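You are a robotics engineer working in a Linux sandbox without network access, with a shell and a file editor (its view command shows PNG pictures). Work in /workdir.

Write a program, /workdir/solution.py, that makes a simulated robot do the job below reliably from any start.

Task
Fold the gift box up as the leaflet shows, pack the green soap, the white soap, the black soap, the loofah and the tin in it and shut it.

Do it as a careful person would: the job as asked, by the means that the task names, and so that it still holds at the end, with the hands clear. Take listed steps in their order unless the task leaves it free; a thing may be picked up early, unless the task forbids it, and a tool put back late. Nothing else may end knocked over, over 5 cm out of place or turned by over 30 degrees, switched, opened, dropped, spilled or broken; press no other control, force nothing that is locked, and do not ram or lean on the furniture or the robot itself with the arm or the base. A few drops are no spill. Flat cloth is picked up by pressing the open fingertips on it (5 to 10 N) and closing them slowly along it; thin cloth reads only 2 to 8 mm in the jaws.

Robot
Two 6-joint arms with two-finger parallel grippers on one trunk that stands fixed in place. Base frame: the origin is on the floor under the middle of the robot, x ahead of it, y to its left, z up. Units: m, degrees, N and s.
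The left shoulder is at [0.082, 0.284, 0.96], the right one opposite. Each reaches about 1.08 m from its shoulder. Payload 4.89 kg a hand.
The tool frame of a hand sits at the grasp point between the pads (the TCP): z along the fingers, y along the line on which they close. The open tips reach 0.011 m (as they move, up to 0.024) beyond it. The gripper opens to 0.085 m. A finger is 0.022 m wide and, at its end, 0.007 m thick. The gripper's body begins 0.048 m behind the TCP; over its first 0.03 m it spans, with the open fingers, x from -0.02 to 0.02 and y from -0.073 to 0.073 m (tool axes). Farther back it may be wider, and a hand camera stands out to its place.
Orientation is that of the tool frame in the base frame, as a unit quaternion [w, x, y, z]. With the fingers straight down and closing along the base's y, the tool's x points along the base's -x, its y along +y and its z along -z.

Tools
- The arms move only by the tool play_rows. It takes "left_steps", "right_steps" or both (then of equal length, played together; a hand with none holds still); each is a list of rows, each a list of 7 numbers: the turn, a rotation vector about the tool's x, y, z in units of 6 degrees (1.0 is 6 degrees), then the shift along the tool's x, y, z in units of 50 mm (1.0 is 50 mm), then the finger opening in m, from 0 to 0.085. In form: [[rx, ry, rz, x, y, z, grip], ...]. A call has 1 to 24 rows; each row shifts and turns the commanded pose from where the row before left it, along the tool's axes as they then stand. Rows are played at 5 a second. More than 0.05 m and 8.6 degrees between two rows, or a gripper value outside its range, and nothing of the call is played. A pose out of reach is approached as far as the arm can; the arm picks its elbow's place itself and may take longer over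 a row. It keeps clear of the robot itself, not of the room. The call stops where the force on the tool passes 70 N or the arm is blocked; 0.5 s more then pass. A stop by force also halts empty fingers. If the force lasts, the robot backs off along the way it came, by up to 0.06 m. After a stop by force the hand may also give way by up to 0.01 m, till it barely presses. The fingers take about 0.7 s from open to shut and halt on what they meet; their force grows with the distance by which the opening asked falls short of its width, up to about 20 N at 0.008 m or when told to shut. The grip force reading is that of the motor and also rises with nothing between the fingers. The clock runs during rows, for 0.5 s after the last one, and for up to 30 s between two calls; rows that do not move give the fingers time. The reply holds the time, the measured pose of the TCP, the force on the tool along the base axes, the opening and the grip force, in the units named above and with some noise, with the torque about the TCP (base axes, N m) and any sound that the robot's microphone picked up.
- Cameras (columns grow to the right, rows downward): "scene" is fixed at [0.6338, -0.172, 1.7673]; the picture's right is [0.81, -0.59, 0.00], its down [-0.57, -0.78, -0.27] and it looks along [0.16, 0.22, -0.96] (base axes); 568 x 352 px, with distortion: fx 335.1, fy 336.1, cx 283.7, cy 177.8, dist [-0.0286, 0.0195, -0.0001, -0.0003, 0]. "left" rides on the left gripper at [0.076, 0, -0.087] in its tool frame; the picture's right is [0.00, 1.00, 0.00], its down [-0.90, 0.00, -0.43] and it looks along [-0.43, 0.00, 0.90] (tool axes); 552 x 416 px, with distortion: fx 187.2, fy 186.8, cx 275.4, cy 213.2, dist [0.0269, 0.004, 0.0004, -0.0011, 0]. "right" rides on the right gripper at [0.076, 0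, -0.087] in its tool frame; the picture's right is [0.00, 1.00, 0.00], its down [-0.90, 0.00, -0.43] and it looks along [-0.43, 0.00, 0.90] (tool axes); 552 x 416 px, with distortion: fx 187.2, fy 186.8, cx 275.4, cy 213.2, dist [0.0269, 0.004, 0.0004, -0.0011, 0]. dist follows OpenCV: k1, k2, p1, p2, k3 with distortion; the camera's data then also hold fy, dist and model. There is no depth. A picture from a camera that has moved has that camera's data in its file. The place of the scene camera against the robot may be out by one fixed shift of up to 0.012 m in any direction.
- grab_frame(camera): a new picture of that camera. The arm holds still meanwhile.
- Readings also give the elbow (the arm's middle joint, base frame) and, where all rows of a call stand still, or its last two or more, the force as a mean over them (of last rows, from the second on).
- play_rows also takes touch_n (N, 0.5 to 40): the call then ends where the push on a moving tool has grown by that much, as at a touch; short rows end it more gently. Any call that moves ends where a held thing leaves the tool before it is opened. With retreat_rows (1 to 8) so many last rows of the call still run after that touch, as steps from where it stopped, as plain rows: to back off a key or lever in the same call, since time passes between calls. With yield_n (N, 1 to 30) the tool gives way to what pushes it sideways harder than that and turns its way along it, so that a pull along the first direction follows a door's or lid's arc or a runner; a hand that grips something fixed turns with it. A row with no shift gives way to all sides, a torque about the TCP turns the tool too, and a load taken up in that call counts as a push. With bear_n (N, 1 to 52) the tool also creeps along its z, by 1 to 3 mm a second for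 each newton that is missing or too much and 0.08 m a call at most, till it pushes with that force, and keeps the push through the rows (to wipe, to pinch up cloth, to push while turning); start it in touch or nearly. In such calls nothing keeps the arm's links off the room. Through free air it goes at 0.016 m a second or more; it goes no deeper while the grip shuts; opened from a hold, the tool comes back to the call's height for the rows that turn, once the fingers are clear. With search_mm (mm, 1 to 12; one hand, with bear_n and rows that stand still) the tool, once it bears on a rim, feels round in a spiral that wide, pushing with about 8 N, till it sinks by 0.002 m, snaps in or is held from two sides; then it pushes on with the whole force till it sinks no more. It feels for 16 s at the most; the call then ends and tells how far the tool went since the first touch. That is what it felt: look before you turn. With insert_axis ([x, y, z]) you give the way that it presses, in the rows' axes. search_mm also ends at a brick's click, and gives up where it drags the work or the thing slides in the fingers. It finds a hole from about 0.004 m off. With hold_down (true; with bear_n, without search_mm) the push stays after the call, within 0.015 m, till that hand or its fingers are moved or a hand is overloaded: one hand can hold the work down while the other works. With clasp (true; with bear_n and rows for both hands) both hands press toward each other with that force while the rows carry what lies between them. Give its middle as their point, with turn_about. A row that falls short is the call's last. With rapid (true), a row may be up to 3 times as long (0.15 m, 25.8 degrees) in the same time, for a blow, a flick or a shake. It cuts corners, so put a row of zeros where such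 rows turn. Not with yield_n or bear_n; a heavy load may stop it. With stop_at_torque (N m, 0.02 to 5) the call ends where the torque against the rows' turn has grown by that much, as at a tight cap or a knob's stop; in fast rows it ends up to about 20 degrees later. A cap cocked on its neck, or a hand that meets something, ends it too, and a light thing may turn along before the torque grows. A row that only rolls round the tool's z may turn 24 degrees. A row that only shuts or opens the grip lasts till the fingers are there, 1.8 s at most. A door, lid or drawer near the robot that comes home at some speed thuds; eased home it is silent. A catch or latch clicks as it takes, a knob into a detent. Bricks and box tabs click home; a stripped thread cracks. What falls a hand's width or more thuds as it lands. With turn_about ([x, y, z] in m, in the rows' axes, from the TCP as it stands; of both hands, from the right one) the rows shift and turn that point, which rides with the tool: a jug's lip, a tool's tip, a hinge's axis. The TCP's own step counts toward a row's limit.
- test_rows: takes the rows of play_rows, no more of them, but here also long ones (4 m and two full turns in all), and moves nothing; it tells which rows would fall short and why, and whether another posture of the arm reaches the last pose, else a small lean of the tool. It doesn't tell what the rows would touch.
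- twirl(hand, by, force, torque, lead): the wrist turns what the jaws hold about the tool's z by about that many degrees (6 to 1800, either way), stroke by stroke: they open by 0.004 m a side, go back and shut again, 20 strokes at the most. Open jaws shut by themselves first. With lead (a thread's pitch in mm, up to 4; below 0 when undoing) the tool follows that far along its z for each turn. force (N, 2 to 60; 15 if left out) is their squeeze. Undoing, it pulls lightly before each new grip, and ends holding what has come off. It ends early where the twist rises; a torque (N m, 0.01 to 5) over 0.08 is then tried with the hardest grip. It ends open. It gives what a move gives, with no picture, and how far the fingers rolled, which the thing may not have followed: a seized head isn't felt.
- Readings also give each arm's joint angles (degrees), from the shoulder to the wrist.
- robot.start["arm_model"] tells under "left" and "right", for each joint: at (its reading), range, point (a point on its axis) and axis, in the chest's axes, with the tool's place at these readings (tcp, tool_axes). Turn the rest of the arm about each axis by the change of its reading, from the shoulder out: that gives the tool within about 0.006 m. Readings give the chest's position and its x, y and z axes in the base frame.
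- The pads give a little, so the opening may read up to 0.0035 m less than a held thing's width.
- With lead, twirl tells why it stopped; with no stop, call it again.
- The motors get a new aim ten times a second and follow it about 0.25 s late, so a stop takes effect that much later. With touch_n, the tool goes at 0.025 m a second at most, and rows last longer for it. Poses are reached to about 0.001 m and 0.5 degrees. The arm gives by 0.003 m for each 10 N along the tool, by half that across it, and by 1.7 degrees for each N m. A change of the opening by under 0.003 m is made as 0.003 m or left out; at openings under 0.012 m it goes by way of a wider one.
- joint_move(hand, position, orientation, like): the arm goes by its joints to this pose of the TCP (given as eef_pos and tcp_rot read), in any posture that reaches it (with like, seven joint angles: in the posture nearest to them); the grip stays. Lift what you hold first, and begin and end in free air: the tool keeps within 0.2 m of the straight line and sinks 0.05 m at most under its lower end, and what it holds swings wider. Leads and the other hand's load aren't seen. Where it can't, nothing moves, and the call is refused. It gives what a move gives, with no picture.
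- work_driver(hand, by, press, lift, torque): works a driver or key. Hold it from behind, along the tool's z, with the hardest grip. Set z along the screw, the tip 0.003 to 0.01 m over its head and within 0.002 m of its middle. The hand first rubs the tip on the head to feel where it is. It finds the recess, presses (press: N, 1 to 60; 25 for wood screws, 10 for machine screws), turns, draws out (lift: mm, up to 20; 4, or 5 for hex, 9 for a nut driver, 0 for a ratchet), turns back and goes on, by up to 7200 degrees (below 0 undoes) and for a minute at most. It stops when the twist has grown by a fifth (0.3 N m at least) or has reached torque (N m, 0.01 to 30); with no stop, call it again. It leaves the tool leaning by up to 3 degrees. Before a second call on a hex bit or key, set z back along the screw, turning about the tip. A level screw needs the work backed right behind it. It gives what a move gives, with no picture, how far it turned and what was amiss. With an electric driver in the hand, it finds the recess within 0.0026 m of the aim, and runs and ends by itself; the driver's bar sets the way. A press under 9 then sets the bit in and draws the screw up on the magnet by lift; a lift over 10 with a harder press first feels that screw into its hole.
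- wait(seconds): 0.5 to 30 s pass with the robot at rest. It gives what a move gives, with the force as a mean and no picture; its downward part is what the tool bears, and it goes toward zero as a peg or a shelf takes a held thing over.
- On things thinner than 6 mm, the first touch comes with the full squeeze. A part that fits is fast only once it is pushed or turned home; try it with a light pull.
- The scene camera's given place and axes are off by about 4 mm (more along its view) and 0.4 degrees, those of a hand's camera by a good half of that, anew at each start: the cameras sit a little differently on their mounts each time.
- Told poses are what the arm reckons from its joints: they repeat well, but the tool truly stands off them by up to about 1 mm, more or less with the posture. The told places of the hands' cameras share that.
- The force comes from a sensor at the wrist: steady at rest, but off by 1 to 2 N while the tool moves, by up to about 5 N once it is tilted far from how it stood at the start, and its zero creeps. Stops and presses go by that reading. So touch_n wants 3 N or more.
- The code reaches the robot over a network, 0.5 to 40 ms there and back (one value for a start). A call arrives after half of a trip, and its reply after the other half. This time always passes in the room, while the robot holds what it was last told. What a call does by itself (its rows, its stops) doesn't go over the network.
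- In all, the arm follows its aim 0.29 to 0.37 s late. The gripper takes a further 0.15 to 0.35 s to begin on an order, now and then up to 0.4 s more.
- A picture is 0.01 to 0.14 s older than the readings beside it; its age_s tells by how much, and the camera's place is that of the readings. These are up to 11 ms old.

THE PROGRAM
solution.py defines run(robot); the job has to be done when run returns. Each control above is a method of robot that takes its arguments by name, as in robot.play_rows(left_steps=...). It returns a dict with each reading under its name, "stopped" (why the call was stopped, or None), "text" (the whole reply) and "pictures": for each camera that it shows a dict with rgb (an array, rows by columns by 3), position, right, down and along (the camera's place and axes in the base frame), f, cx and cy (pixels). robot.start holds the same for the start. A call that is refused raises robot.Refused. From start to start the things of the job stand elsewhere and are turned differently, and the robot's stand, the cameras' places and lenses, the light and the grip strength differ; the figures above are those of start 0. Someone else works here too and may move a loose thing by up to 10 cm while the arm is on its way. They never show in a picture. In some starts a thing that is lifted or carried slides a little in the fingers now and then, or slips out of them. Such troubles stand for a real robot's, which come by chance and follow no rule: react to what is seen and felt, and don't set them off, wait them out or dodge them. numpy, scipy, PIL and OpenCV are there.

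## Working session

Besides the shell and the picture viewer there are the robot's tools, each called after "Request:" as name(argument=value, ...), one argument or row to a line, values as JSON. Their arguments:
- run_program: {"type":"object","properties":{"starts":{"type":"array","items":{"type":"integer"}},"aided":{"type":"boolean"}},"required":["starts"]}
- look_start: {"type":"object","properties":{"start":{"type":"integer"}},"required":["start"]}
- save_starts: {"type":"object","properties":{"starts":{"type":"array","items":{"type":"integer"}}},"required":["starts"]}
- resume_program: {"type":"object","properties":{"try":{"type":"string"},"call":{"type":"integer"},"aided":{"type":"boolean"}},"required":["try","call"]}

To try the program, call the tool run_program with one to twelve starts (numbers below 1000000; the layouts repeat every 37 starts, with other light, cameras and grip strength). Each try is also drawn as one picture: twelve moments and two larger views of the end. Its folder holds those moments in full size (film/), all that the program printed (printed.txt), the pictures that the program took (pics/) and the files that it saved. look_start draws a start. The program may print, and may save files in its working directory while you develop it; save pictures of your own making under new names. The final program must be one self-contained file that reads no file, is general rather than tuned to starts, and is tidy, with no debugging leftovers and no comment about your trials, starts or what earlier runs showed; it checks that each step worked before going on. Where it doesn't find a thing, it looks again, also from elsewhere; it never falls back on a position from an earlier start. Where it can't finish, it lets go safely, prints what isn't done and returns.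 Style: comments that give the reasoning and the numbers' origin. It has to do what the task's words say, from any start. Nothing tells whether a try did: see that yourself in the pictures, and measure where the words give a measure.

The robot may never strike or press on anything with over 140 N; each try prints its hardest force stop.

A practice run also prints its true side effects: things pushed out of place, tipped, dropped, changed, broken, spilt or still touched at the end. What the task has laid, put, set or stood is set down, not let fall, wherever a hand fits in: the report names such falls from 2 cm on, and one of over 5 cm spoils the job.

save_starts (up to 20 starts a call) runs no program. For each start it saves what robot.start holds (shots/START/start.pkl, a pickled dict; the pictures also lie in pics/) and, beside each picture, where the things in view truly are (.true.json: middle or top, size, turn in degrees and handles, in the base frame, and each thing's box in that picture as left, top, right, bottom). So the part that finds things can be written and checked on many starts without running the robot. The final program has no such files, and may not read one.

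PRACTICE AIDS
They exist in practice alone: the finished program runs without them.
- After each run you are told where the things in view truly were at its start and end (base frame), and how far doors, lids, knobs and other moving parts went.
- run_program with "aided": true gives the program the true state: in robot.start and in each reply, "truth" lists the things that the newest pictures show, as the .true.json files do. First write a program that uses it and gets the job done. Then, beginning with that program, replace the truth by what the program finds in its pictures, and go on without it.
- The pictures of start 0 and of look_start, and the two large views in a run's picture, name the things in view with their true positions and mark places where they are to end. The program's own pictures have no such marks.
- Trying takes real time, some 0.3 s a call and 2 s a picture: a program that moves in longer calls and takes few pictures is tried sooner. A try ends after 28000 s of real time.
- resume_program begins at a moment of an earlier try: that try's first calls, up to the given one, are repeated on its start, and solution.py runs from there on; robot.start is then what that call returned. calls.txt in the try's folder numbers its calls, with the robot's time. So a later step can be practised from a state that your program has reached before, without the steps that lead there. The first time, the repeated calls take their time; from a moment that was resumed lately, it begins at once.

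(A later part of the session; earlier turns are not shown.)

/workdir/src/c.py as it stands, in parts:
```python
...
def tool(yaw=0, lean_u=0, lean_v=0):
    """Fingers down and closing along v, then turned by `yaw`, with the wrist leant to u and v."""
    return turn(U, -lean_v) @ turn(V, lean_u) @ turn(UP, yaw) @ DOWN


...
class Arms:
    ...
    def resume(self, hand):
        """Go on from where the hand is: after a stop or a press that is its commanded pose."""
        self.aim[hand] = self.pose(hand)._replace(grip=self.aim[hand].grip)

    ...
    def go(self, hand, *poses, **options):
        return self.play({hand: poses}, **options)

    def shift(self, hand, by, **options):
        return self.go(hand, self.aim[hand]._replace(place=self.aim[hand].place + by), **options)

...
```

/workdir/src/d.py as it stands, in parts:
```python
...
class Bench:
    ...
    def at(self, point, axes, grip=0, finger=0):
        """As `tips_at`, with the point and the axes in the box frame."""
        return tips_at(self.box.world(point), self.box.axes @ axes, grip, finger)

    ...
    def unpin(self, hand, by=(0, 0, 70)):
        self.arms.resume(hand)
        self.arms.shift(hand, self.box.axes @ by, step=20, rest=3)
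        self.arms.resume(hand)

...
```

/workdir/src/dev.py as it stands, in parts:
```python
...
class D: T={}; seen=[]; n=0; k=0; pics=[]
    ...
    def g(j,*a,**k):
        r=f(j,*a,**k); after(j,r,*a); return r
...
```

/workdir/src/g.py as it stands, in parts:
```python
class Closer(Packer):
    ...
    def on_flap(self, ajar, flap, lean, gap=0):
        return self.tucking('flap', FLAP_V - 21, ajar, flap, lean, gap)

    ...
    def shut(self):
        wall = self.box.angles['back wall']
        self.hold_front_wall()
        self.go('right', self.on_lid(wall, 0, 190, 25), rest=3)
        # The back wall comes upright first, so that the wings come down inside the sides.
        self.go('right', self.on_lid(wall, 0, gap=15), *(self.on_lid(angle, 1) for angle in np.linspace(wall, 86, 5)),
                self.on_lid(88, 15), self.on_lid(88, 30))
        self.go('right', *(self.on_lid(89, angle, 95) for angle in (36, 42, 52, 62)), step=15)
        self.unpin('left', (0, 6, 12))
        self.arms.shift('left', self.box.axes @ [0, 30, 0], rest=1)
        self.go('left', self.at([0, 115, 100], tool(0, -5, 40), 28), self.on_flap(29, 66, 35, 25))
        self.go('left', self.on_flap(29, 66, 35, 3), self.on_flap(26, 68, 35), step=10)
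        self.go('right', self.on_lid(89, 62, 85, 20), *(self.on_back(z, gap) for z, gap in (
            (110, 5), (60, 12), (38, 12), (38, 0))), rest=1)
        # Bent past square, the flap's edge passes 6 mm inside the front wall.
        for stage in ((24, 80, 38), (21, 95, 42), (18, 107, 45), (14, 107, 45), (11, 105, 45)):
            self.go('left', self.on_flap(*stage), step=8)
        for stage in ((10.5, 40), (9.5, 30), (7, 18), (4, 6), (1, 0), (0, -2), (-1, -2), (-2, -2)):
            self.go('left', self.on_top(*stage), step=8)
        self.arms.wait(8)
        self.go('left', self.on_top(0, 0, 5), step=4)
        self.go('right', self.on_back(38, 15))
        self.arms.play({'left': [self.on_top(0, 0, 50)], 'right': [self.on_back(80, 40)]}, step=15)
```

```bash
cd /workdir && cat src/f.py src/dev.py src/run.py dev/run_all.py B L M
```

```text
# Where each good belongs (u, v) and the direction of its length there. The layout leaves 6 mm
# between the goods, room for the fingers in this order, and room for the wings and the flap.
SLOTS = {'green soap': (-49, -26, 90), 'white soap': (49, -26, 90), 'black soap': (-33, 29, 0),
         'loofah': (0, -30, 0), 'tin': (42, 29, 0)}
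OVER_WALL = WALL + CARD + 11    # a good may slide down in the fingers by most of that margin
GATE_V = 112        # where a good rises before the front wall


class Grasp(namedtuple('Grasp', 'yaw lean twist')):
    """The hand's yaw, its lean about the line on which it shuts, and the good's yaw against it."""

    def axes(self):
        return turn(UP, self.yaw) @ tool(0, -self.lean)

    def span(self, name):
        return GOODS[name].length if self.twist else GOODS[name].width


def outline(name):
    length, width, _ = GOODS[name]
    ring = np.array([[*cos_sin(angle), 0] for angle in range(0, 360, 10)])
    half = np.array([length, width, 0]) / 2
    return ring * half if length == width else np.clip(40 * ring, -half, half)


def jaws(opening, thickness, width, height):
    """Points, in the tool's axes, that fill both fingers' section this far above the tips."""
    return np.array([[x * width / 2, side * (opening / 2 + y * thickness), -height]
                     for x in (-1, 0, 1) for y in (0, 0.5, 1) for side in (-1, 1)])


class Packer(Folder):
    """Step 8 of the leaflet: the left hand packs the goods while the right one stands aside."""

    def __init__(self, robot):
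        super().__init__(robot)
        self.goods = {}

    def inside(self, points):
        """How far points lie within the walls; at the back only the two ears stand upright."""
        u, v, _ = np.moveaxis(self.box.local(points), -1, 0)
        return np.min([HALF_U - CARD / 2 - abs(u), 63.3 - v,
                       np.maximum(v + EAR_V - CARD / 2, np.minimum(44 - abs(u), v + 100))], 0)

    def outside(self, points):
        """How far points lie clear of the box and its open lid."""
        u, v, _ = np.moveaxis(self.box.local(points), -1, 0)
        return np.max([abs(u) - HALF_U, v - HALF_V, FLAP_V - v], 0) - CARD / 2

    def apart(self, name, points):
        """How far points lie from the goods other than this one."""
        return np.min([np.full(points.shape[:-1], 99.0)] + [
            beyond(other, (points - good.top) @ turn(UP, good.yaw))
            for other, good in self.goods.items() if other != name], 0)

    def room(self, name, places, grasp, spare):
        """The least gap that the jaws have at these places, opened `spare` wider than the good.
        The fingertips are 8 mm thick; level with the walls' tops the knuckles are 22 mm."""
        tips, knuckles = (places[..., None, :] + jaws(grasp.span(name) + spare, *section) @ grasp.axes().T
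                          for section in ((8, 22, 7), (22, 28, 38)))
        walls = np.where(self.inside(places) > 0, self.inside(knuckles).min(-1), self.outside(knuckles).min(-1))
        return np.minimum(self.apart(name, tips).min(-1), walls)

    def plan_place(self, name, grasps):
        """The free place nearest to the good's slot, and the best of these grasps turned for it."""
        *slot, direction = SLOTS[name]
        offsets = grid((-120, 121), (-66, 67), 0, 2).reshape(-1, 3)
        places, plans = self.box.world(offsets + [*slot, CARD]), []
        for grasp, yaw in ((grasp, yaw) for grasp in grasps for yaw in (-90, 0)):
            grasp = grasp._replace(yaw=self.box.yaw + yaw)
            rim = places[:, None] + outline(name) @ turn(UP, grasp.yaw + grasp.twist).T
            u, v, _ = np.moveaxis(self.box.local(rim), -1, 0)
            gaps = [self.apart(name, rim).min(1) - 4, self.room(name, places, grasp, 6),
                    np.min([83 - abs(u), v + 55, 51 - v], (0, 2))]
            crossways = 'soap' in name and (yaw + grasp.twist - direction) % 180 != 0
            cost = np.linalg.norm(offsets, axis=1) + 60 * crossways - 30 * np.minimum(gaps, 0).sum(0)
            plans.append((cost.min(), places[cost.argmin()], grasp))
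        return min(plans, key=lambda plan: plan[0])[1:]

    def plan_grasp(self, name, twist):
        """The grasp and spare opening that leave the fingers room, if possible with the twist
        wanted. A good beyond the upright hand's reach is taken with a leaning one."""
        good, plans = self.goods[name], []
        turns = [(good.yaw - t, t) for t in (0, 90)] if 'soap' in name else [(y, 0) for y in range(0, 180, 30)]
        for (yaw, turned), lean, spare in product(turns, (0, 12, 24, 36), (16, 10, 6)):
            grasp = Grasp((yaw + 135) % 180 - 135, lean, turned)
            room = self.room(name, good.top, grasp, spare)
            merit = min(room, 3) + spare / 8 + 4 * (turned == twist) - lean / 6 - abs(grasp.yaw) / 1000
            plans.append((merit, grasp, spare))
        for _, grasp, spare in sorted(plans, reverse=True):
            if self.arms.reaches('left', tips_at(good.top + 35 * UP, grasp.axes(), OPEN)):
                return grasp, spare
        raise Trouble(f'the {name} is out of reach')

    def look_down(self, spot, height=125):
        """A picture with the camera above a spot, or as near as the arm gets; returns it and
        the goods that it shows."""
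        x, y, table = *spot[:2], self.box.origin[2]
        for back in range(0, 200, 25):
            pose = tips_at([x - back / 2, y - 70, table + height], tool(-90, -min(back / 2, 25)), OPEN)
            if self.arms.reaches('left', pose):
                break
        self.go('left', pose, rest=2)
        view, seen = self.view('left'), {}
        for name in GOODS:
            found = find_good(view, name, np.array([x, y, table + 23]), height + 25)
            # The round goods' plainer patterns may also fit a soap, so the soaps come first.
            if found and all(np.linalg.norm(found.top - other.top) > 30 for other in seen.values()):
                seen[name] = found
        self.goods.update(seen)
        return view, seen

    def locate(self, name):
        """Look where the good was last seen, then in the box and over the rest of the table."""
        spots = [(self.goods[name].top, 125)] if name in self.goods else []
        spots += [(self.box.world([u, v, 0]), height) for height in (190, 125) for u, v in (
            (60, 280), (0, 0), (30, 140), (-40, 300), (60, 420), (170, 170))]
        for spot, height in spots:
            view, seen = self.look_down(spot, height)
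            if name in seen and (height > 125 or np.linalg.norm((seen[name].top - spot)[:2]) > 40):
                view, seen = self.look_down(seen[name].top)
            if name in seen:
                return view
        raise Trouble(f'the {name} was not found')

    def feel_down(self, slow, limit):
        """Lower the tips till they, or what they hold, touch; returns their height then. Below
        `slow` they go at 7.5 mm a second, so that the late stop adds only a few newtons."""
        for height, step in ((slow, 5), (limit, 1.5)):
            if not self.arms.shift('left', (height - self.arms.tip('left')[2]) * UP, step=step, touch_n=4):
                break
        return self.arms.tip('left')[2]

    def let_go(self, opening):
        self.arms.holding = False
        self.arms.grip('left', opening)
        self.arms.shift('left', max(self.box.origin[2] + 75 - self.arms.tip('left')[2], 0) * UP, step=15)

    def pick(self, name, above, twist):
        """Take hold of a good that the view `above` shows. Returns the grasp, or None if the
        good is no longer there."""
        grasp, spare = self.plan_grasp(name, twist)
        good, span = self.goods[name], grasp.span(name)
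        hover = max(good.top[2] + 35, self.box.origin[2] + OVER_WALL)
        self.go('left', tips_at([*good.top[:2], hover], grasp.axes(), OPEN), rest=2)
        close = self.view('left')
        if not find_good(close, name, good.top, 12):
            return None
        good = self.goods[name] = fit_good([above, close], name, good)
        if 'soap' in name:
            grasp = grasp._replace(yaw=grasp.yaw + (good.yaw - grasp.yaw + 45) % 90 - 45)
        self.go('left', tips_at([*good.top[:2], hover], grasp.axes(), span + spare), rest=3)
        # The tips feel for what the good lies on; an early touch means that something is in the way.
        bottom = good.top[2] - GOOD_HEIGHT
        if self.feel_down(bottom + 12, bottom - 10) < bottom + 9 + grasp.lean / 6:
            # They swing down as they shut, so they first rise to end 4 mm above it.
            shut = tips_at(self.arms.tip('left') + 4 * UP, grasp.axes(), span)
            self.go('left', shut._replace(grip=span + spare))
            width = self.arms.grip('left', span - 10)
            if width < span + 4 and (width > span - 6 or name == 'loofah'):     # which squashes
                self.arms.holding = True
                return grasp
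        self.let_go(span + spare)
        return None

    def place(self, name, grasp):
        """Carry the held good in, rising only to clear the wall, and set it down by touch.
        Returns whether it was set down in the box."""
        place, turned = self.plan_place(name, [grasp])
        start, table, span = self.arms.tip('left'), self.box.origin[2], grasp.span(name)
        hang = 3 + 11 * cos_sin(grasp.lean)[1]      # from the tips' middle to the good's underside
        gate = self.box.world([self.box.local(place)[0], GATE_V, 0])

        def carry_over(*stations):
            return self.go('left', *(tips_at([*point[:2], table + height + hang], how.axes(), span)._replace(
                grip=span - 10) for point, height, how in stations), step=30, rest=2)

        low = start[2] - table + GOOD_HEIGHT + 6
        if self.inside(start) > 0:
            held = carry_over((start, low, grasp), (place, low, turned))
        elif self.box.local(start)[1] > GATE_V + 40:
            held = carry_over((start, low, grasp), (gate + 15 * V, low + 5, turned),
                              (gate, OVER_WALL, turned), (place, OVER_WALL, turned))
        else:
            held = carry_over((start, OVER_WALL, grasp), (place, OVER_WALL, turned))
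        floor = table + CARD + hang
        landed = held and self.feel_down(floor + 14, floor - 5) < floor + 10
        if held and not landed and self.arms.holding:
            # It has shifted in the fingers and met something, so it is taken afresh off the table.
            if carry_over((place, OVER_WALL + 5, turned), (gate, OVER_WALL + 5, turned)):
                self.feel_down(floor + 14, table)
        self.goods[name] = self.goods[name]._replace(top=self.arms.tip('left'))
        landed = landed and self.arms.holding
        self.let_go(span + 6)
        return landed

    def stand_aside(self):
        self.go('right', self.at([0, -340, 260], tool(0, 0, -15), OPEN))

    def pack_good(self, name):
        landed = False
        for _ in range(8):
            above = self.locate(name)
            place, grasp = self.plan_place(name, [Grasp(0, 0, twist) for twist in (0, 90)])
            if landed and np.linalg.norm((self.goods[name].top - place)[:2]) < 8:
                return
            grasp = self.pick(name, above, grasp.twist)
            landed = grasp and self.place(name, grasp)
            if not landed:
                self.survey()       # whatever went wrong may have pushed the box
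                self.stand_aside()
        raise Trouble(f'the {name} could not be packed')

    def pack(self):
        self.stand_aside()
        self.look_down(self.box.world([60, 280, 0]), 190)
        for name in GOODS:
            self.pack_good(name)

# ======== dev hooks
import pickle, time, sys, traceback
np.set_printoptions(suppress=True,precision=1,linewidth=200)
_log=open('log.txt','w')
def log(*a): _log.write(' '.join(map(str,a))+'\n'); _log.flush()
def fm(v): return '('+','.join('%.1f'%x for x in v)+')'
class D: T={}; seen=[]; n=0; k=0; pics=[]
def _note(o):
    if 'truth' in o:
        for t in o['truth']: D.T[t['name'].replace('gift box ','')]=t
        D.seen=[t['name'].replace('gift box ','') for t in o['truth']]
_call=Arms.call
def call(s,control,**k):
    o=_call(s,control,**k); D.n+=1; _note(o)
    if control=='grab_frame': D.pics.append((k['camera'],o['pictures'][k['camera']],o.get('truth')))
    ex=[l for l in o['text'].split('\n') if l and not l.startswith(('stops so far','time_s','left_','right_','chest','left joints','right joints','hardest press'))]
    if ex and control not in('grab_frame','test_rows') and not ('touch_n' in k and 'as much as was asked' in o['text']): log('   !! #%d'%D.n,' '.join(ex)[:160])
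    return o
Arms.call=call
def dump(tag,**k):
    pickle.dump(dict(pics=D.pics,**k),open('d%02d_%s.pkl'%(D.k,tag),'wb')); D.k+=1; D.pics=[]
PIV={'right side':(-96.6,0),'left side':(96.6,0),'front wall':(0,71.6),'back wall':(0,-71.6),'gift box':(0,0)}
def nm(n): return n.replace('right','near').replace('left','far').replace('lid wing','wing').replace('lid flap','flap')
def ab(n): return ''.join(w[0] for w in nm(n).split()).upper() if n!='lid' else 'LID'
def truebox(T):
    piv=dict(PIV)
    if 'back wall' in T and abs(T['back wall']['now'])<2: piv.update({'lid':(0,-116.6),'lid flap':(0,-249.6)})
    if 'front wall' in T and abs(T['front wall']['now'])<2: piv.update({'wall top':(0,116.5),'inner wall':(0,123.3)})
    ns=[n for n in piv if n in T]; A=np.array([piv[n] for n in ns],float); B=1000*np.array([T[n].get('pivot',T[n]['centre'])[:2] for n in ns])
    a0=A-A.mean(0);b0=B-B.mean(0); a=np.degrees(np.arctan2((a0[:,0]*b0[:,1]-a0[:,1]*b0[:,0]).sum(),(a0*b0).sum()))
    return Box([*(B.mean(0)-turn(UP,a)[:2,:2]@A.mean(0)),740],a,{nm(n):t['now'] for n,t in T.items() if 'now' in t})
AB={'front wall':'FW','far wing':'FWG','near wing':'NWG','flap':'FL'}
def sh(n): return AB.get(nm(n),ab(n))
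def report(j,tag):
    T={x['name'].replace('gift box ',''):x for c,p,t in D.pics[-2:] for x in t or []}
    out='%s #%d t=%.0f box=%s %.1f'%(tag,D.n,j.arms.reading['time_s'],fm(j.box.origin[:2]),j.box.yaw)
    tb=truebox(T) if 'gift box' in T else None
    if tb: out+=' err=%s %.1f'%(fm((j.box.origin-tb.origin)[:2]),j.box.yaw-tb.yaw)
    out+=' sh=%.2f '%share(j.support)+' '.join('%s=%.0f'%(sh(n),a)+('/%.0f'%tb.angles[n] if tb and n in tb.angles else '') for n,a in j.box.angles.items() if n in OUTLINED or tb and abs(tb.angles.get(n,a)-a)>3)
    log(out); dump(tag,box=(j.box.origin,j.box.yaw,j.box.angles),mounts=j.mounts,edge=j.edge)
    open('state.txt','a').write(repr((D.n,tag,j.box.origin.tolist(),float(j.box.yaw),{k:float(v) for k,v in j.box.angles.items()},{k:v.tolist() for k,v in j.mounts.items()},None if j.edge is None else list(map(float,j.edge))))+'\n')
def restore(j,S):
    D.n,_,o,yaw,ang,M,j.edge=S; j.box=Box(o,yaw,ang); j.mounts={k:np.array(v) for k,v in M.items()}
_survey=Bench.survey
def survey(j,*a,**k):
    try: return _survey(j,*a,**k)
    finally: report(j,sh(list(a[0])[0]) if a and a[0] else 'look')
Bench.survey=survey
def show(j,tag,*hs):
    log('  %s #%d'%(tag,D.n),*['%s p=%s F=%s w=%.1f'%(h[0],fm(j.tip(h)),fm(j.arms.force(h)@j.box.axes),j.arms.pose(h).grip) for h in hs],' '.join('%s=%.0f'%(sh(n),D.T[n]['now']) for n in D.seen if abs(D.T[n].get('now',0))>.6 and abs(D.T[n]['now']-j.box.angles.get(nm(n),0))>2.5))
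def good_err(j,n):
    t=D.T.get(n); g=j.goods.get(n)
    if t is None or g is None: return ''
    c=1000*np.array(t['centre'])+[0,0,9]
    return '%s true=%s y%.0f tilt%.0f err=%s m=%.2f'%(n[:5],fm(j.box.local(c)),t['yaw']-j.box.yaw,t['tilt'],fm(g.top-c),g.match)
def wrap(cls,name,after):
    f=getattr(cls,name)
    def g(j,*a,**k):
        r=f(j,*a,**k); after(j,r,*a); return r
    setattr(cls,name,g)
wrap(Packer,'locate',lambda j,r,n:log('locate #%d t=%.0f'%(D.n,j.arms.reading['time_s']),good_err(j,n)))
wrap(Packer,'pick',lambda j,r,n,*a:log('  pick',r and fm(r),good_err(j,n),'w=%.1f'%j.arms.pose('left').grip,fm(j.tip('left'))))
wrap(Packer,'feel_down',lambda j,r,*a:log('  felt',fm(j.tip('left'))))
def fail(j):
    log(''.join(traceback.format_exc().split('\n')[-2:]),[f.name for f in traceback.extract_tb(sys.exc_info()[2])]); show(j,'fail',*HANDS); dump('fail',box=(j.box.origin,j.box.yaw,j.box.angles),mounts=j.mounts)
wrap(Arms,'grip',lambda a,r,h,w:log('  grip %s %.0f -> %.1f F=%.0f'%(h[0],w,r,a.reading[h+'_grasp_force'])) if r<w-1.5 or r>w+1.5 else 0)
def trace(j):
    inner=Arms.call
    def call(s,control,**k):
        o=inner(s,control,**k)
        if control in('play_rows','wait') and D.trace:
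            T={}
            for c in HANDS:
                r=inner(s,'grab_frame',camera=c); T.update({t['name'].replace('gift box ',''):t for t in r['truth']})
            g=T.get('gift box'); hs=[h for h in HANDS if h+'_steps' in k]
            log('  #%d'%D.n,*['%s %s F%s'%(h[0],fm(j.tip(h)),fm(s.force(h)@j.box.axes)) for h in hs],g and 'box %s %.0f t%.0f'%(fm(j.box.local(1000*np.array(g['centre']))),(g['yaw']-j.box.yaw+90)%180-90,g['tilt']),
                ' '.join('%s=%.0f'%(sh(n),T[n]['now']) for n in T if nm(n) in OUTLINED and (nm(n) in('back wall','lid','flap') or abs(T[n]['now']-89)>2.5)))
        return o
    Arms.call=call; D.trace=True
STATE=None
def run(robot):
    j=Closer(robot); _note(robot.start); restore(j,STATE); trace(j)
    try: j.shut(); D.trace=False; j.survey({'back wall':88,'lid':92,'flap':87})
    except Trouble: fail(j)
STATE=None
def ears(j,views,end):
    log('  ears',[int(ear_angle(views,j.box,'%s %s ear'%(s,end))) for s in SIDES])
def run(robot):
    j=Closer(robot); _note(robot.start)
    E=lambda s,a:{'%s %s ear'%(x,y):a for x in SIDES for y in('front','back') if s in(x,y)}
    steps=[(j.bring_to_edge,None),(j.fold_far_side,{'far side':90,**E('far',-30)}),(j.fold_near_side,{'near side':90,**E('near',-30)}),(j.fold_back_ears,E('back',89)),(j.fold_front_ears,E('front',89)),
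      (j.fold_front_wall,{'front wall':90,'wall top':88,'inner wall':91}),(j.fold_back_wall,{'back wall':44,'lid':0}),(j.fold_wings,{'near wing':87,'far wing':87,'flap':-7}),(j.fold_flap,{'flap':66}),(j.slide_onto_table,{}),
      (j.pack,{}),(j.shut,{'back wall':88,'lid':92,'flap':87})]
    try:
        if STATE: restore(j,STATE); steps=steps[FROM:]
        else: j.find_blank(); report(j,'cal') if j.support else dump('cal',box=(j.box.origin,j.box.yaw,j.box.angles),mounts=j.mounts); log('edge',fm([j.edge[0],j.edge[1]*1000,j.box.origin[2]]))
        for f,e in steps:
            f()
            if e is not None:
                v=j.survey(e)
                if 'ears' in f.__name__: ears(j,v,f.__name__.split('_')[1])
    except Trouble: fail(j)
FROM=10
#!/usr/bin/env python3
"B [final | RUN TAG-or-call]: build solution.py"
import sys,glob,py_compile
a=sys.argv[1:]; rd=lambda f:open(f).read()
s=''.join(rd(f) for f in sorted(glob.glob('/workdir/src/[a-h].py')))
if a==['final']: s+=rd('/workdir/src/z.py')
else:
    r=rd('/workdir/src/run.py')
    if a:
        l=[l for l in open(glob.glob('/workdir/runs/%s*'%a[0])[0]+'/state.txt') if l.startswith('(%s,'%a[1])][-1]
        r=r.replace('STATE=None','STATE='+l.strip())
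    s+=rd('/workdir/src/dev.py')+r
open('/workdir/solution.py','w').write(s); py_compile.compile('/workdir/solution.py',doraise=True)
#!/bin/bash
for d in $(ls -d /workdir/runs/* | tail -${1:-1}); do echo == $(basename $d); cat $d/log.txt | grep -E "${2:-.}"; tail -5 $d/printed.txt; done
#!/usr/bin/env python3
"M [run-back] [W] names... : montage of pictures of the last run into pics/a.png"
import sys,glob
from PIL import Image
a=sys.argv[1:]
d=sorted(glob.glob('/workdir/runs/*'))[-1]
if a and a[0].startswith('r='): d=glob.glob('/workdir/runs/%03d_*'%int(a.pop(0)[2:]))[0]
sc=1.
if a and a[0].startswith('s='): sc=float(a.pop(0)[2:])
fs=[]
for n in a:
    if n.startswith('-'): fs+=sorted(glob.glob(d+'/pics/*.png'))[int(n):]
    else: fs+=sorted(glob.glob(d+'/'+(n if '/' in n else 'pics/'+n)+'*.png'))
ims=[Image.open(f).convert('RGB') for f in fs]
ims=[i.resize((int(i.width*sc),int(i.height*sc)),Image.BICUBIC) for i in ims]
w=max(i.width for i in ims);h=max(i.height for i in ims);W=min(len(ims),max(1,1750//w))
m=Image.new('RGB',(w*W,h*((len(ims)+W-1)//W)))
for i,im in enumerate(ims): m.paste(im,(w*(i%W),h*(i//W)))
m.save('/workdir/pics/a.png'); print([f.split('/')[-1] for f in fs])
```

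```bash
cd /workdir && ./L 1 | tail -40; python3 - <<'E'
import re
s=open('src/g.py').read()
s=s.replace("""        self.unpin('left', (0, 6, 12))
        self.arms.shift('left', self.box.axes @ [0, 30, 0], rest=1)
        self.go('left', self.at([0, 115, 100], tool(0, -5, 40), 28), self.on_flap(29, 66, 35, 25))
""","""        self.arms.resume('left')
        self.go('left', self.at([0, 70, 62], tool(0, -5, 55)), step=8, rest=2)
        self.go('left', self.at([0, 100, 68], tool(0, -5, 55)), self.at([0, 115, 100], tool(0, -5, 40), 28),
                self.on_flap(29, 66, 35, 25))
""")
open('src/g.py','w').write(s)
E
./B 051 270
```

```text
== 052_start6
  #273 l (0.1,67.1,52.3) F(-1.4,1.7,3.9) box (1.0,-0.1,1.5) 1 t0 FL=66
  #276 l (0.2,67.1,50.2) F(-7.2,1.7,30.1) box (1.0,-0.1,1.5) 1 t0 FL=66
  #279 r (0.4,-272.6,127.5) F(-1.7,-1.1,3.5) box (1.0,-0.1,1.5) 1 t0 FL=66 LID=-0
  #282 r (0.2,-29.4,138.2) F(-1.4,-2.8,2.7) box (1.0,-0.1,2.5) 1 t0 FL=66 LID=25 BW=91
  #285 r (0.5,9.4,94.4) F(-1.1,-1.3,3.8) box (1.0,-0.1,1.5) 1 t0 LID=59 FL=66 BW=91
  #288 l (0.2,71.1,51.7) F(0.3,-2.4,6.6) box (1.0,3.9,2.5) 1 t0 LID=58 FL=66 BW=90
  #291 l (0.5,101.5,51.8) F(-0.5,-2.1,5.9) box (0.7,34.9,2.5) -0 t0 LID=48 FL=66 BW=88
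  #294 l (-0.2,67.4,125.3) F(-0.4,2.2,0.6) box (1.6,43.9,1.5) 2 t0 FL=90 LID=44 BW=86
  #297 l (1.0,56.4,101.5) F(-0.7,9.2,7.7) box (1.6,43.9,1.5) 2 t0 FL=115 LID=61 BW=75
  #300 r (4.0,-78.4,35.6) F(-1.7,-3.2,4.2) box (1.9,10.9,1.5) 1 t0 BW=78 FL=109 LID=53
  #303 l (0.0,52.4,90.0) F(-0.1,1.2,-0.7) box (1.9,15.9,1.5) 1 t0 BW=72 LID=33 FL=79
  #306 l (-0.2,50.1,81.1) F(-0.5,1.5,-0.7) box (1.8,22.9,1.5) 1 t0 BW=64 LID=33
  #309 l (-0.2,47.1,73.1) F(-0.1,1.4,-1.1) box (1.8,22.9,1.5) 1 t0 BW=64 LID=33
  #312 l (0.0,48.8,64.3) F(-0.6,1.3,-1.3) box (1.8,22.9,1.5) 1 t0 BW=64 LID=33
  #315 l (0.6,50.0,57.4) F(-0.2,1.0,-0.8) box (1.8,22.9,1.5) 1 t0 BW=64 LID=33
  #318 l (0.3,49.8,56.4) F(-0.1,1.1,-0.8) box (1.8,22.9,1.5) 1 t0 BW=64 LID=34
  #321 l (-0.1,51.6,56.1) F(0.1,0.6,-1.2) box (1.8,22.9,1.5) 1 t0 BW=64 LID=34
  #324 l (0.0,54.0,54.5) F(0.2,0.9,-0.8) box (1.8,22.9,1.5) 1 t0 BW=63 LID=34
  #327 l (-0.6,54.4,51.2) F(-0.1,0.8,-0.6) box (1.8,22.9,1.5) 1 t0 BW=63 LID=34
  #330 l (0.3,55.0,47.4) F(0.2,1.1,-0.6) box (1.8,22.9,1.5) 1 t0 BW=63 LID=35
  #333 l (-0.1,55.7,44.6) F(0.2,0.9,-0.4) box (1.8,22.9,1.5) 1 t0 BW=63 LID=35
  #336 l (-0.3,55.6,43.0) F(0.4,0.6,-0.3) box (1.8,22.9,1.5) 1 t0 BW=63 LID=35
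  #339 l (0.0,55.2,41.0) F(-0.0,1.0,-0.8) box (1.8,22.9,1.5) 1 t0 BW=63 LID=35
  #342 box (1.8,22.9,1.5) 1 t0 BW=63 LID=35
  #345 l (-0.3,54.7,49.5) F(-0.0,0.6,-0.8) box (1.8,22.9,1.5) 1 t0 BW=63 LID=35
  #348 r (4.5,-92.5,35.9) F(-1.5,-0.7,1.6) box (1.8,22.9,1.5) 1 t0 BW=57 LID=34
  #351 l (-0.3,54.8,94.5) F(0.1,0.6,-0.8) r (3.7,-117.6,77.7) F(-1.3,-0.4,1.9) box (1.8,22.9,1.5) 1 t0 LID=32 FL=67 BW=49
BW #357 t=623 box=(740.7,30.2) -0.4 err=(-0.3,-0.4) -0.2 sh=0.53 FS=93/90 NS=92 FW=88/89 BW=87 LID=91/32 NWG=89/88 FWG=90/88 FL=87/67
<run_path>.Trouble: the box does not look as it should ['run', 'survey', 'survey']
  fail #357 l p=(8.0,150.5,158.6) F=(-0.1,0.4,-0.2) w=85.0 r p=(11.0,-190.0,239.4) F=(-0.9,0.2,0.7) w=85.0 FL=67 LID=32 FWG=88
```

Request:
resume_program(
  try="051_start6",
  call=270,
  aided=true,
)

```text
start 6: the program ran to its end; ended at 617 s after 84 calls; force stops 0; side effects: none; picture: runs/053_start6/film.png
truly, at the start (base frame, m): gift box middle [0.797, -0.005, 0.741], turned 174.0 degrees; green soap middle [0.755, 0.24, 0.758], turned -84.0 degrees; gift box inside top [0.796, -0.007, 0.743], turned 174.0 degrees; white soap middle [0.843, 0.243, 0.758], turned -95.0 degrees; black soap middle [0.931, 0.247, 0.758], turned -83.0 degrees; loofah middle [0.89, 0.328, 0.758], turned -88.0 degrees; tin middle [0.79, 0.324, 0.758], turned -88.0 degrees; gift box right lid wing middle [0.667, -0.178, 0.741], turned to 0.0 degrees (shut 90.0, open 0.0); gift box right back ear middle [0.668, -0.085, 0.741], turned to 0.0 degrees (shut 90.0, open 0.0); gift box right front ear middle [0.689, 0.104, 0.741], turned to -0.0 degrees (shut 90.0, open 0.0); gift box right side middle [0.678, 0.008, 0.741], turned to 0.0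 degrees (shut 90.0, open 0.0); gift box lid middle [0.776, -0.187, 0.741], turned to 0.0 degrees (shut 90.0, open 0.0); gift box back wall middle [0.786, -0.099, 0.741], turned to -0.0 degrees (shut 90.0, open 0.0); gift box lid flap middle [0.766, -0.271, 0.741], turned to 0.0 degrees (shut 90.0, open 0.0)
truly, at the end (base frame, m): gift box middle [0.743, -0.006, 0.741], turned -179.0 degrees; gift box lid flap middle [0.742, 0.067, 0.811], turned to 23.8 degrees (shut 90.0, open 0.0); gift box wall top middle [0.742, 0.063, 0.787], turned to 89.6 degrees (shut 90.0, open 0.0); gift box front wall middle [0.742, 0.066, 0.764], turned to 89.4 degrees (shut 90.0, open 0.0); gift box lid middle [0.743, -0.016, 0.801], turned to 81.7 degrees (shut 90.0, open 0.0); goods board middle [0.842, 0.281, 0.744], turned -88.0 degrees; gift box right lid wing middle [0.651, -0.011, 0.785], turned to 87.8 degrees (shut 90.0, open 0.0); gift box left side middle [0.84, -0.004, 0.764], turned to 90.3 degrees (shut 90.0, open 0.0); gift box right side middle [0.647, -0.008, 0.764], turned to 90.2 degrees (shut 90.0, open 0.0); gift box back wall middle [0.744, -0.079, 0.764], turned to 86.0 degrees (shut 90.0, open 0.0); gift box leaflet middle [1.119, -0.074, 0.873], turned -109.0 degrees
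truly, parts that move: gift box right lid wing turns from 90 (shut) to 0 (open) degrees: 0 at the start, 0 to 88 on the way, 87.8 at the end; gift box right back ear turns from 90 (shut) to 0 (open) degrees: 0 at the start, 0 to 103.6 on the way, 89.3 at the end; gift box right front ear turns from 90 (shut) to 0 (open) degrees: -0 at the start, -0 to 90.1 on the way, 89.6 at the end; gift box right side turns from 90 (shut) to 0 (open) degrees: 0 at the start, 0 to 90.3 on the way, 90.2 at the end; gift box lid turns from 90 (shut) to 0 (open) degrees: 0 at the start, -0.5 to 87.6 on the way, 81.7 at the end; gift box back wall turns from 90 (shut) to 0 (open) degrees: -0 at the start, -0 to 91.2 on the way, 86 at the end; gift box lid flap turns from 90 (shut) to 0 (open) degrees: 0 at the start, 0 to 90.7 on the way, 23.8 at the end; gift box wall top turns from 90 (shut) to 0 (open) degrees: 89.7 at the start, 89.6 to 89.7 on the way, 89.6 at the end
```

```bash
cd /workdir && ./L 1
```

```text
== 053_start6
  #273 l (0.2,67.1,52.3) F(-0.9,1.9,3.0) box (1.0,-0.1,1.5) 1 t0 FL=66
  #276 l (0.4,67.1,50.3) F(-7.1,1.8,30.0) box (1.0,-0.1,1.5) 1 t0 FL=66
  #279 r (0.3,-272.5,127.5) F(-2.0,-0.9,3.9) box (1.0,-0.1,1.5) 1 t0 FL=66 LID=-0
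  #282 r (0.6,-28.8,137.5) F(-1.8,-2.5,2.6) box (1.0,-0.1,2.5) 1 t0 LID=26 FL=66 BW=91
  #285 r (0.7,9.4,94.1) F(-2.5,-1.9,2.9) box (1.0,-0.1,2.5) 1 t0 LID=59 FL=66 BW=91
  #288 l (0.2,68.9,51.6) F(0.9,-1.7,5.6) box (1.0,1.9,1.5) 1 t0 LID=59 FL=66 BW=90
  #291 l (0.1,64.0,114.4) F(-0.5,5.2,0.0) box (1.8,23.9,1.5) 2 t0 FL=91 LID=53 BW=88
  #294 l (0.2,51.8,86.5) F(-0.2,3.1,0.1) box (2.2,-13.1,1.5) 2 t0 FL=76 LID=70 BW=86
  #297 r (5.2,-81.1,49.1) F(-6.3,-10.5,30.7) box (3.2,-16.1,1.5) 2 t0 BW=91 FL=65 LID=80
  #300 l (-0.4,50.0,79.1) F(-0.2,1.2,-0.6) box (4.2,-16.1,1.5) 2 t0 FL=65 BW=91 LID=80
  #303 l (-0.3,47.7,70.4) F(-0.4,1.3,-0.9) box (4.2,-15.1,1.5) 2 t0 FL=64 BW=91 LID=80
  #306 l (-0.2,46.7,63.7) F(-1.1,4.4,2.8) box (4.2,-15.1,1.5) 2 t0 FL=64 BW=91 LID=80
  #309 l (-0.4,49.4,57.0) F(-1.6,8.0,7.3) box (4.2,-15.1,1.5) 2 t0 FL=64 BW=91 LID=80
  #312 l (-0.1,50.4,53.7) F(-3.4,7.3,13.7) box (4.2,-15.1,1.5) 2 t0 FL=59 BW=91 LID=82
  #315 l (-0.1,51.5,52.2) F(-3.9,9.0,13.5) box (4.2,-15.1,1.5) 2 t0 FL=53 BW=91 LID=83
  #318 l (-0.0,52.2,51.3) F(-2.3,7.0,11.4) box (4.2,-15.1,1.5) 2 t0 FL=42 BW=91 LID=84
  #321 l (-0.0,52.2,51.1) F(-2.8,3.5,13.7) box (4.2,-15.1,1.5) 2 t0 FL=28 BW=91 LID=86
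  #324 l (0.3,51.4,50.9) F(-2.1,-0.2,18.4) box (4.2,-15.1,1.5) 2 t0 FL=13 BW=91 LID=87
  #327 l (0.0,49.6,50.1) F(-1.7,-4.7,26.3) box (4.2,-15.1,1.5) 2 t0 FL=8 BW=91 LID=87
  #330 l (0.4,49.6,50.0) F(-2.8,-5.3,28.2) box (4.2,-15.1,1.5) 2 t0 FL=6 BW=91 LID=87
  #333 l (0.3,49.6,49.8) F(-4.2,-6.6,32.5) box (4.2,-15.1,1.5) 2 t0 FL=5 BW=91 LID=87
  #336 l (0.4,49.6,49.7) F(-4.7,-6.7,34.6) box (4.2,-15.1,1.5) 2 t0 FL=6 BW=91 LID=87
  #339 box (4.2,-15.1,1.5) 2 t0 FL=6 BW=91 LID=87
  #342 l (0.5,50.6,50.3) F(-0.3,-3.5,19.9) box (4.2,-15.1,1.5) 2 t0 FL=6 BW=91 LID=87
  #345 r (4.2,-92.3,37.3) F(-2.7,-0.3,7.6) box (4.2,-14.1,1.5) 2 t0 FL=7 BW=91 LID=88
   !! #346 stopped in row 4 (left hand): the held thing left the tool; the commanded pose is now the measured one
  #348 l (-0.1,52.5,75.8) F(-0.1,0.7,-0.3) r (3.7,-112.3,69.5) F(-1.2,-0.2,1.4) box (4.2,-14.1,1.5) 2 t0 FL=24 BW=86 LID=82
  #351 l (-0.9,53.1,97.6) F(0.3,0.5,-0.5) r (2.4,-117.6,79.2) F(-1.8,0.5,1.1) box (4.2,-14.1,1.5) 2 t0 FL=24 BW=86 LID=82
BW #354 t=617 box=(742.4,-5.3) 1.0 err=(-0.8,0.5) 0.0 sh=0.80 FS=92/90 NS=91 FW=88/89 BW=85 LID=82/82 NWG=89/88 FWG=90/88 FL=85/24
```

```bash
cd /workdir && python3 - <<'E'
import re
s=open('src/g.py').read()
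s=s.replace("""        self.arms.resume('left')
        self.go('left', self.at([0, 70, 62], tool(0, -5, 55)), step=8, rest=2)
""","""        self.unpin('left', (0, 3, 25))
""")
open('src/g.py','w').write(s)
E
./B 051 270
```

```text
(no output)
```

Request:
resume_program(
  try="051_start6",
  call=270,
  aided=true,
)

```text
start 6: the program ran to its end; ended at 616 s after 81 calls; force stops 0; side effects: none; picture: runs/054_start6/film.png
truly, at the start (base frame, m): gift box middle [0.797, -0.005, 0.741], turned 174.0 degrees; green soap middle [0.755, 0.24, 0.758], turned -84.0 degrees; gift box inside top [0.796, -0.007, 0.743], turned 174.0 degrees; white soap middle [0.843, 0.243, 0.758], turned -95.0 degrees; black soap middle [0.931, 0.247, 0.758], turned -83.0 degrees; loofah middle [0.89, 0.328, 0.758], turned -88.0 degrees; tin middle [0.79, 0.324, 0.758], turned -88.0 degrees; gift box right lid wing middle [0.667, -0.178, 0.741], turned to 0.0 degrees (shut 90.0, open 0.0); gift box right back ear middle [0.668, -0.085, 0.741], turned to 0.0 degrees (shut 90.0, open 0.0); gift box right front ear middle [0.689, 0.104, 0.741], turned to -0.0 degrees (shut 90.0, open 0.0); gift box right side middle [0.678, 0.008, 0.741], turned to 0.0 degrees (shut 90.0, open 0.0); gift box lid middle [0.776, -0.187, 0.741], turned to 0.0 degrees (shut 90.0, open 0.0); gift box back wall middle [0.786, -0.099, 0.741], turned to -0.0 degrees (shut 90.0, open 0.0); gift box lid flap middle [0.766, -0.271, 0.741], turned to 0.0 degrees (shut 90.0, open 0.0)
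truly, at the end (base frame, m): gift box inside top [0.74, 0.01, 0.743], turned 180.0 degrees; gift box wall top middle [0.74, 0.08, 0.787], turned to 89.7 degrees (shut 90.0, open 0.0); gift box front wall middle [0.74, 0.083, 0.764], turned to 89.4 degrees (shut 90.0, open 0.0); gift box inner wall middle [0.74, 0.076, 0.764], turned to 89.4 degrees (shut 90.0, open 0.0); gift box lid flap middle [0.74, 0.072, 0.767], turned to 86.1 degrees (shut 90.0, open 0.0); gift box lid middle [0.74, 0.005, 0.786], turned to 93.4 degrees (shut 90.0, open 0.0); goods board middle [0.842, 0.281, 0.744], turned -88.0 degrees; gift box left side middle [0.837, 0.012, 0.764], turned to 90.4 degrees (shut 90.0, open 0.0); gift box right lid wing middle [0.648, 0.007, 0.769], turned to 87.7 degrees (shut 90.0, open 0.0); gift box right side middle [0.644, 0.012, 0.764], turned to 90.3 degrees (shut 90.0, open 0.0); gift box back wall middle [0.74, -0.061, 0.764], turned to 87.2 degrees (shut 90.0, open 0.0); gift box leaflet middle [1.119, -0.074, 0.873], turned -109.0 degrees
truly, parts that move: gift box right lid wing turns from 90 (shut) to 0 (open) degrees: 0 at the start, 0 to 88 on the way, 87.7 at the end; gift box right back ear turns from 90 (shut) to 0 (open) degrees: 0 at the start, 0 to 90.1 on the way, 89.4 at the end; gift box right front ear turns from 90 (shut) to 0 (open) degrees: -0 at the start, -0 to 89.6 on the way, 89.6 at the end; gift box right side turns from 90 (shut) to 0 (open) degrees: 0 at the start, 0 to 90.3 on the way, 90.3 at the end; gift box lid turns from 90 (shut) to 0 (open) degrees: 0 at the start, -0.5 to 93.4 on the way, 93.4 at the end; gift box back wall turns from 90 (shut) to 0 (open) degrees: -0 at the start, -0 to 90.6 on the way, 87.2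 at the end; gift box lid flap turns from 90 (shut) to 0 (open) degrees: 0 at the start, 0 to 111 on the way, 86.1 at the end; gift box wall top turns from 90 (shut) to 0 (open) degrees: 89.7 at the start, 89.7 to 89.7 on the way, 89.7 at the end
```

```bash
cd /workdir && ./L 1; ./M -2
```

```text
== 054_start6
  #273 l (0.4,67.1,52.2) F(-0.2,1.7,3.2) box (1.0,-0.1,1.5) 1 t0 FL=66
  #276 l (0.4,67.1,50.3) F(-6.1,1.5,29.1) box (1.0,-0.1,1.5) 1 t0 FL=66
  #279 r (0.2,-271.7,126.9) F(-2.1,-1.4,3.6) box (1.0,-0.1,1.5) 1 t0 FL=66 LID=-0
  #282 r (0.5,-28.3,138.0) F(-1.6,-2.3,3.0) box (1.0,-0.1,2.5) 1 t1 LID=26 FL=66 BW=91
  #285 r (0.4,9.9,93.7) F(-1.6,-2.0,2.9) box (1.0,-0.1,2.5) 1 t0 LID=60 FL=66 BW=91
  #288 l (-0.4,69.8,61.8) F(-0.4,1.9,-1.8) box (1.0,0.9,1.5) 1 t0 LID=60 FL=66 BW=90
  #291 l (0.6,64.8,127.2) F(-0.6,1.5,-0.9) box (1.0,0.9,1.5) 1 t0 LID=60 FL=66 BW=90
  #294 l (0.6,52.7,100.7) F(-0.3,1.8,0.5) box (1.0,0.9,1.5) 1 t0 FL=75 LID=62 BW=90
  #297 r (3.8,-77.9,35.2) F(-1.9,-3.1,2.6) box (1.0,1.9,1.5) 1 t0 FL=77 BW=90 LID=62
  #300 l (0.6,51.8,92.5) F(0.3,2.5,0.1) box (1.0,1.9,1.5) 1 t0 FL=87 BW=90 LID=65
  #303 l (0.3,49.4,85.1) F(0.7,4.2,0.7) box (1.0,1.9,1.5) 1 t0 FL=100 BW=90 LID=68
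  #306 l (0.6,46.7,77.1) F(-0.5,5.9,0.6) box (1.0,1.9,1.5) 1 t0 FL=111 BW=90 LID=71
  #309 l (0.3,48.1,67.5) F(0.1,4.4,0.3) box (1.0,1.9,1.5) 1 t0 FL=110 BW=90 LID=74
  #312 l (0.4,48.9,62.8) F(-0.3,4.5,4.5) box (1.0,1.9,1.5) 1 t0 FL=108 BW=90 LID=76
  #315 l (0.4,49.0,60.8) F(-1.5,4.6,1.4) box (1.0,1.9,1.5) 1 t0 FL=107 BW=90 LID=78
  #318 l (0.7,50.2,60.1) F(0.7,4.0,0.8) box (1.0,1.9,1.5) 1 t0 FL=99 BW=90 LID=79
  #321 l (0.5,51.8,57.7) F(0.3,1.9,-0.6) box (1.0,2.9,1.5) 1 t0 FL=95 BW=90 LID=82
  #324 l (0.4,53.0,55.1) F(0.3,0.4,0.7) box (1.0,2.9,1.5) 1 t0 BW=90 FL=93 LID=86
  #327 l (0.4,53.2,49.3) F(0.1,1.2,1.2) box (1.0,2.9,1.5) 1 t0 BW=89 FL=89 LID=90
  #330 l (0.1,53.7,48.2) F(1.4,0.2,2.6) box (1.0,3.9,1.5) 1 t0 BW=90 FL=89 LID=91
  #333 l (0.1,53.6,47.9) F(-0.0,0.2,6.1) box (1.0,3.9,1.5) 1 t0 BW=89 FL=89 LID=91
  #336 l (0.1,53.7,47.7) F(-1.2,0.7,10.3) box (1.0,3.9,1.5) 1 t0 BW=89 FL=88 LID=92
  #339 box (1.0,3.9,1.5) 1 t0 BW=89 FL=88 LID=92
  #342 l (-0.1,53.3,52.9) F(-0.0,0.7,-0.9) box (1.0,3.9,1.5) 1 t0 BW=89 FL=88 LID=92
  #345 r (3.3,-93.0,35.8) F(-0.9,-0.4,1.2) box (1.0,3.9,1.5) 1 t0 BW=87 FL=86 LID=93
  #348 l (0.0,53.5,98.3) F(-0.0,0.6,-1.1) r (3.2,-117.7,77.9) F(-1.3,0.4,0.7) box (1.0,3.9,1.5) 1 t0 LID=93 FL=86 BW=87
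BW #351 t=616 box=(740.1,11.6) -0.2 err=(-0.1,-0.1) -0.4 sh=0.97 FS=93/90 NS=91 FW=88/89 BW=87 LID=90/93 NWG=89/88 FWG=90/88 FL=87/86
['398_left.png', '399_right.png']
```

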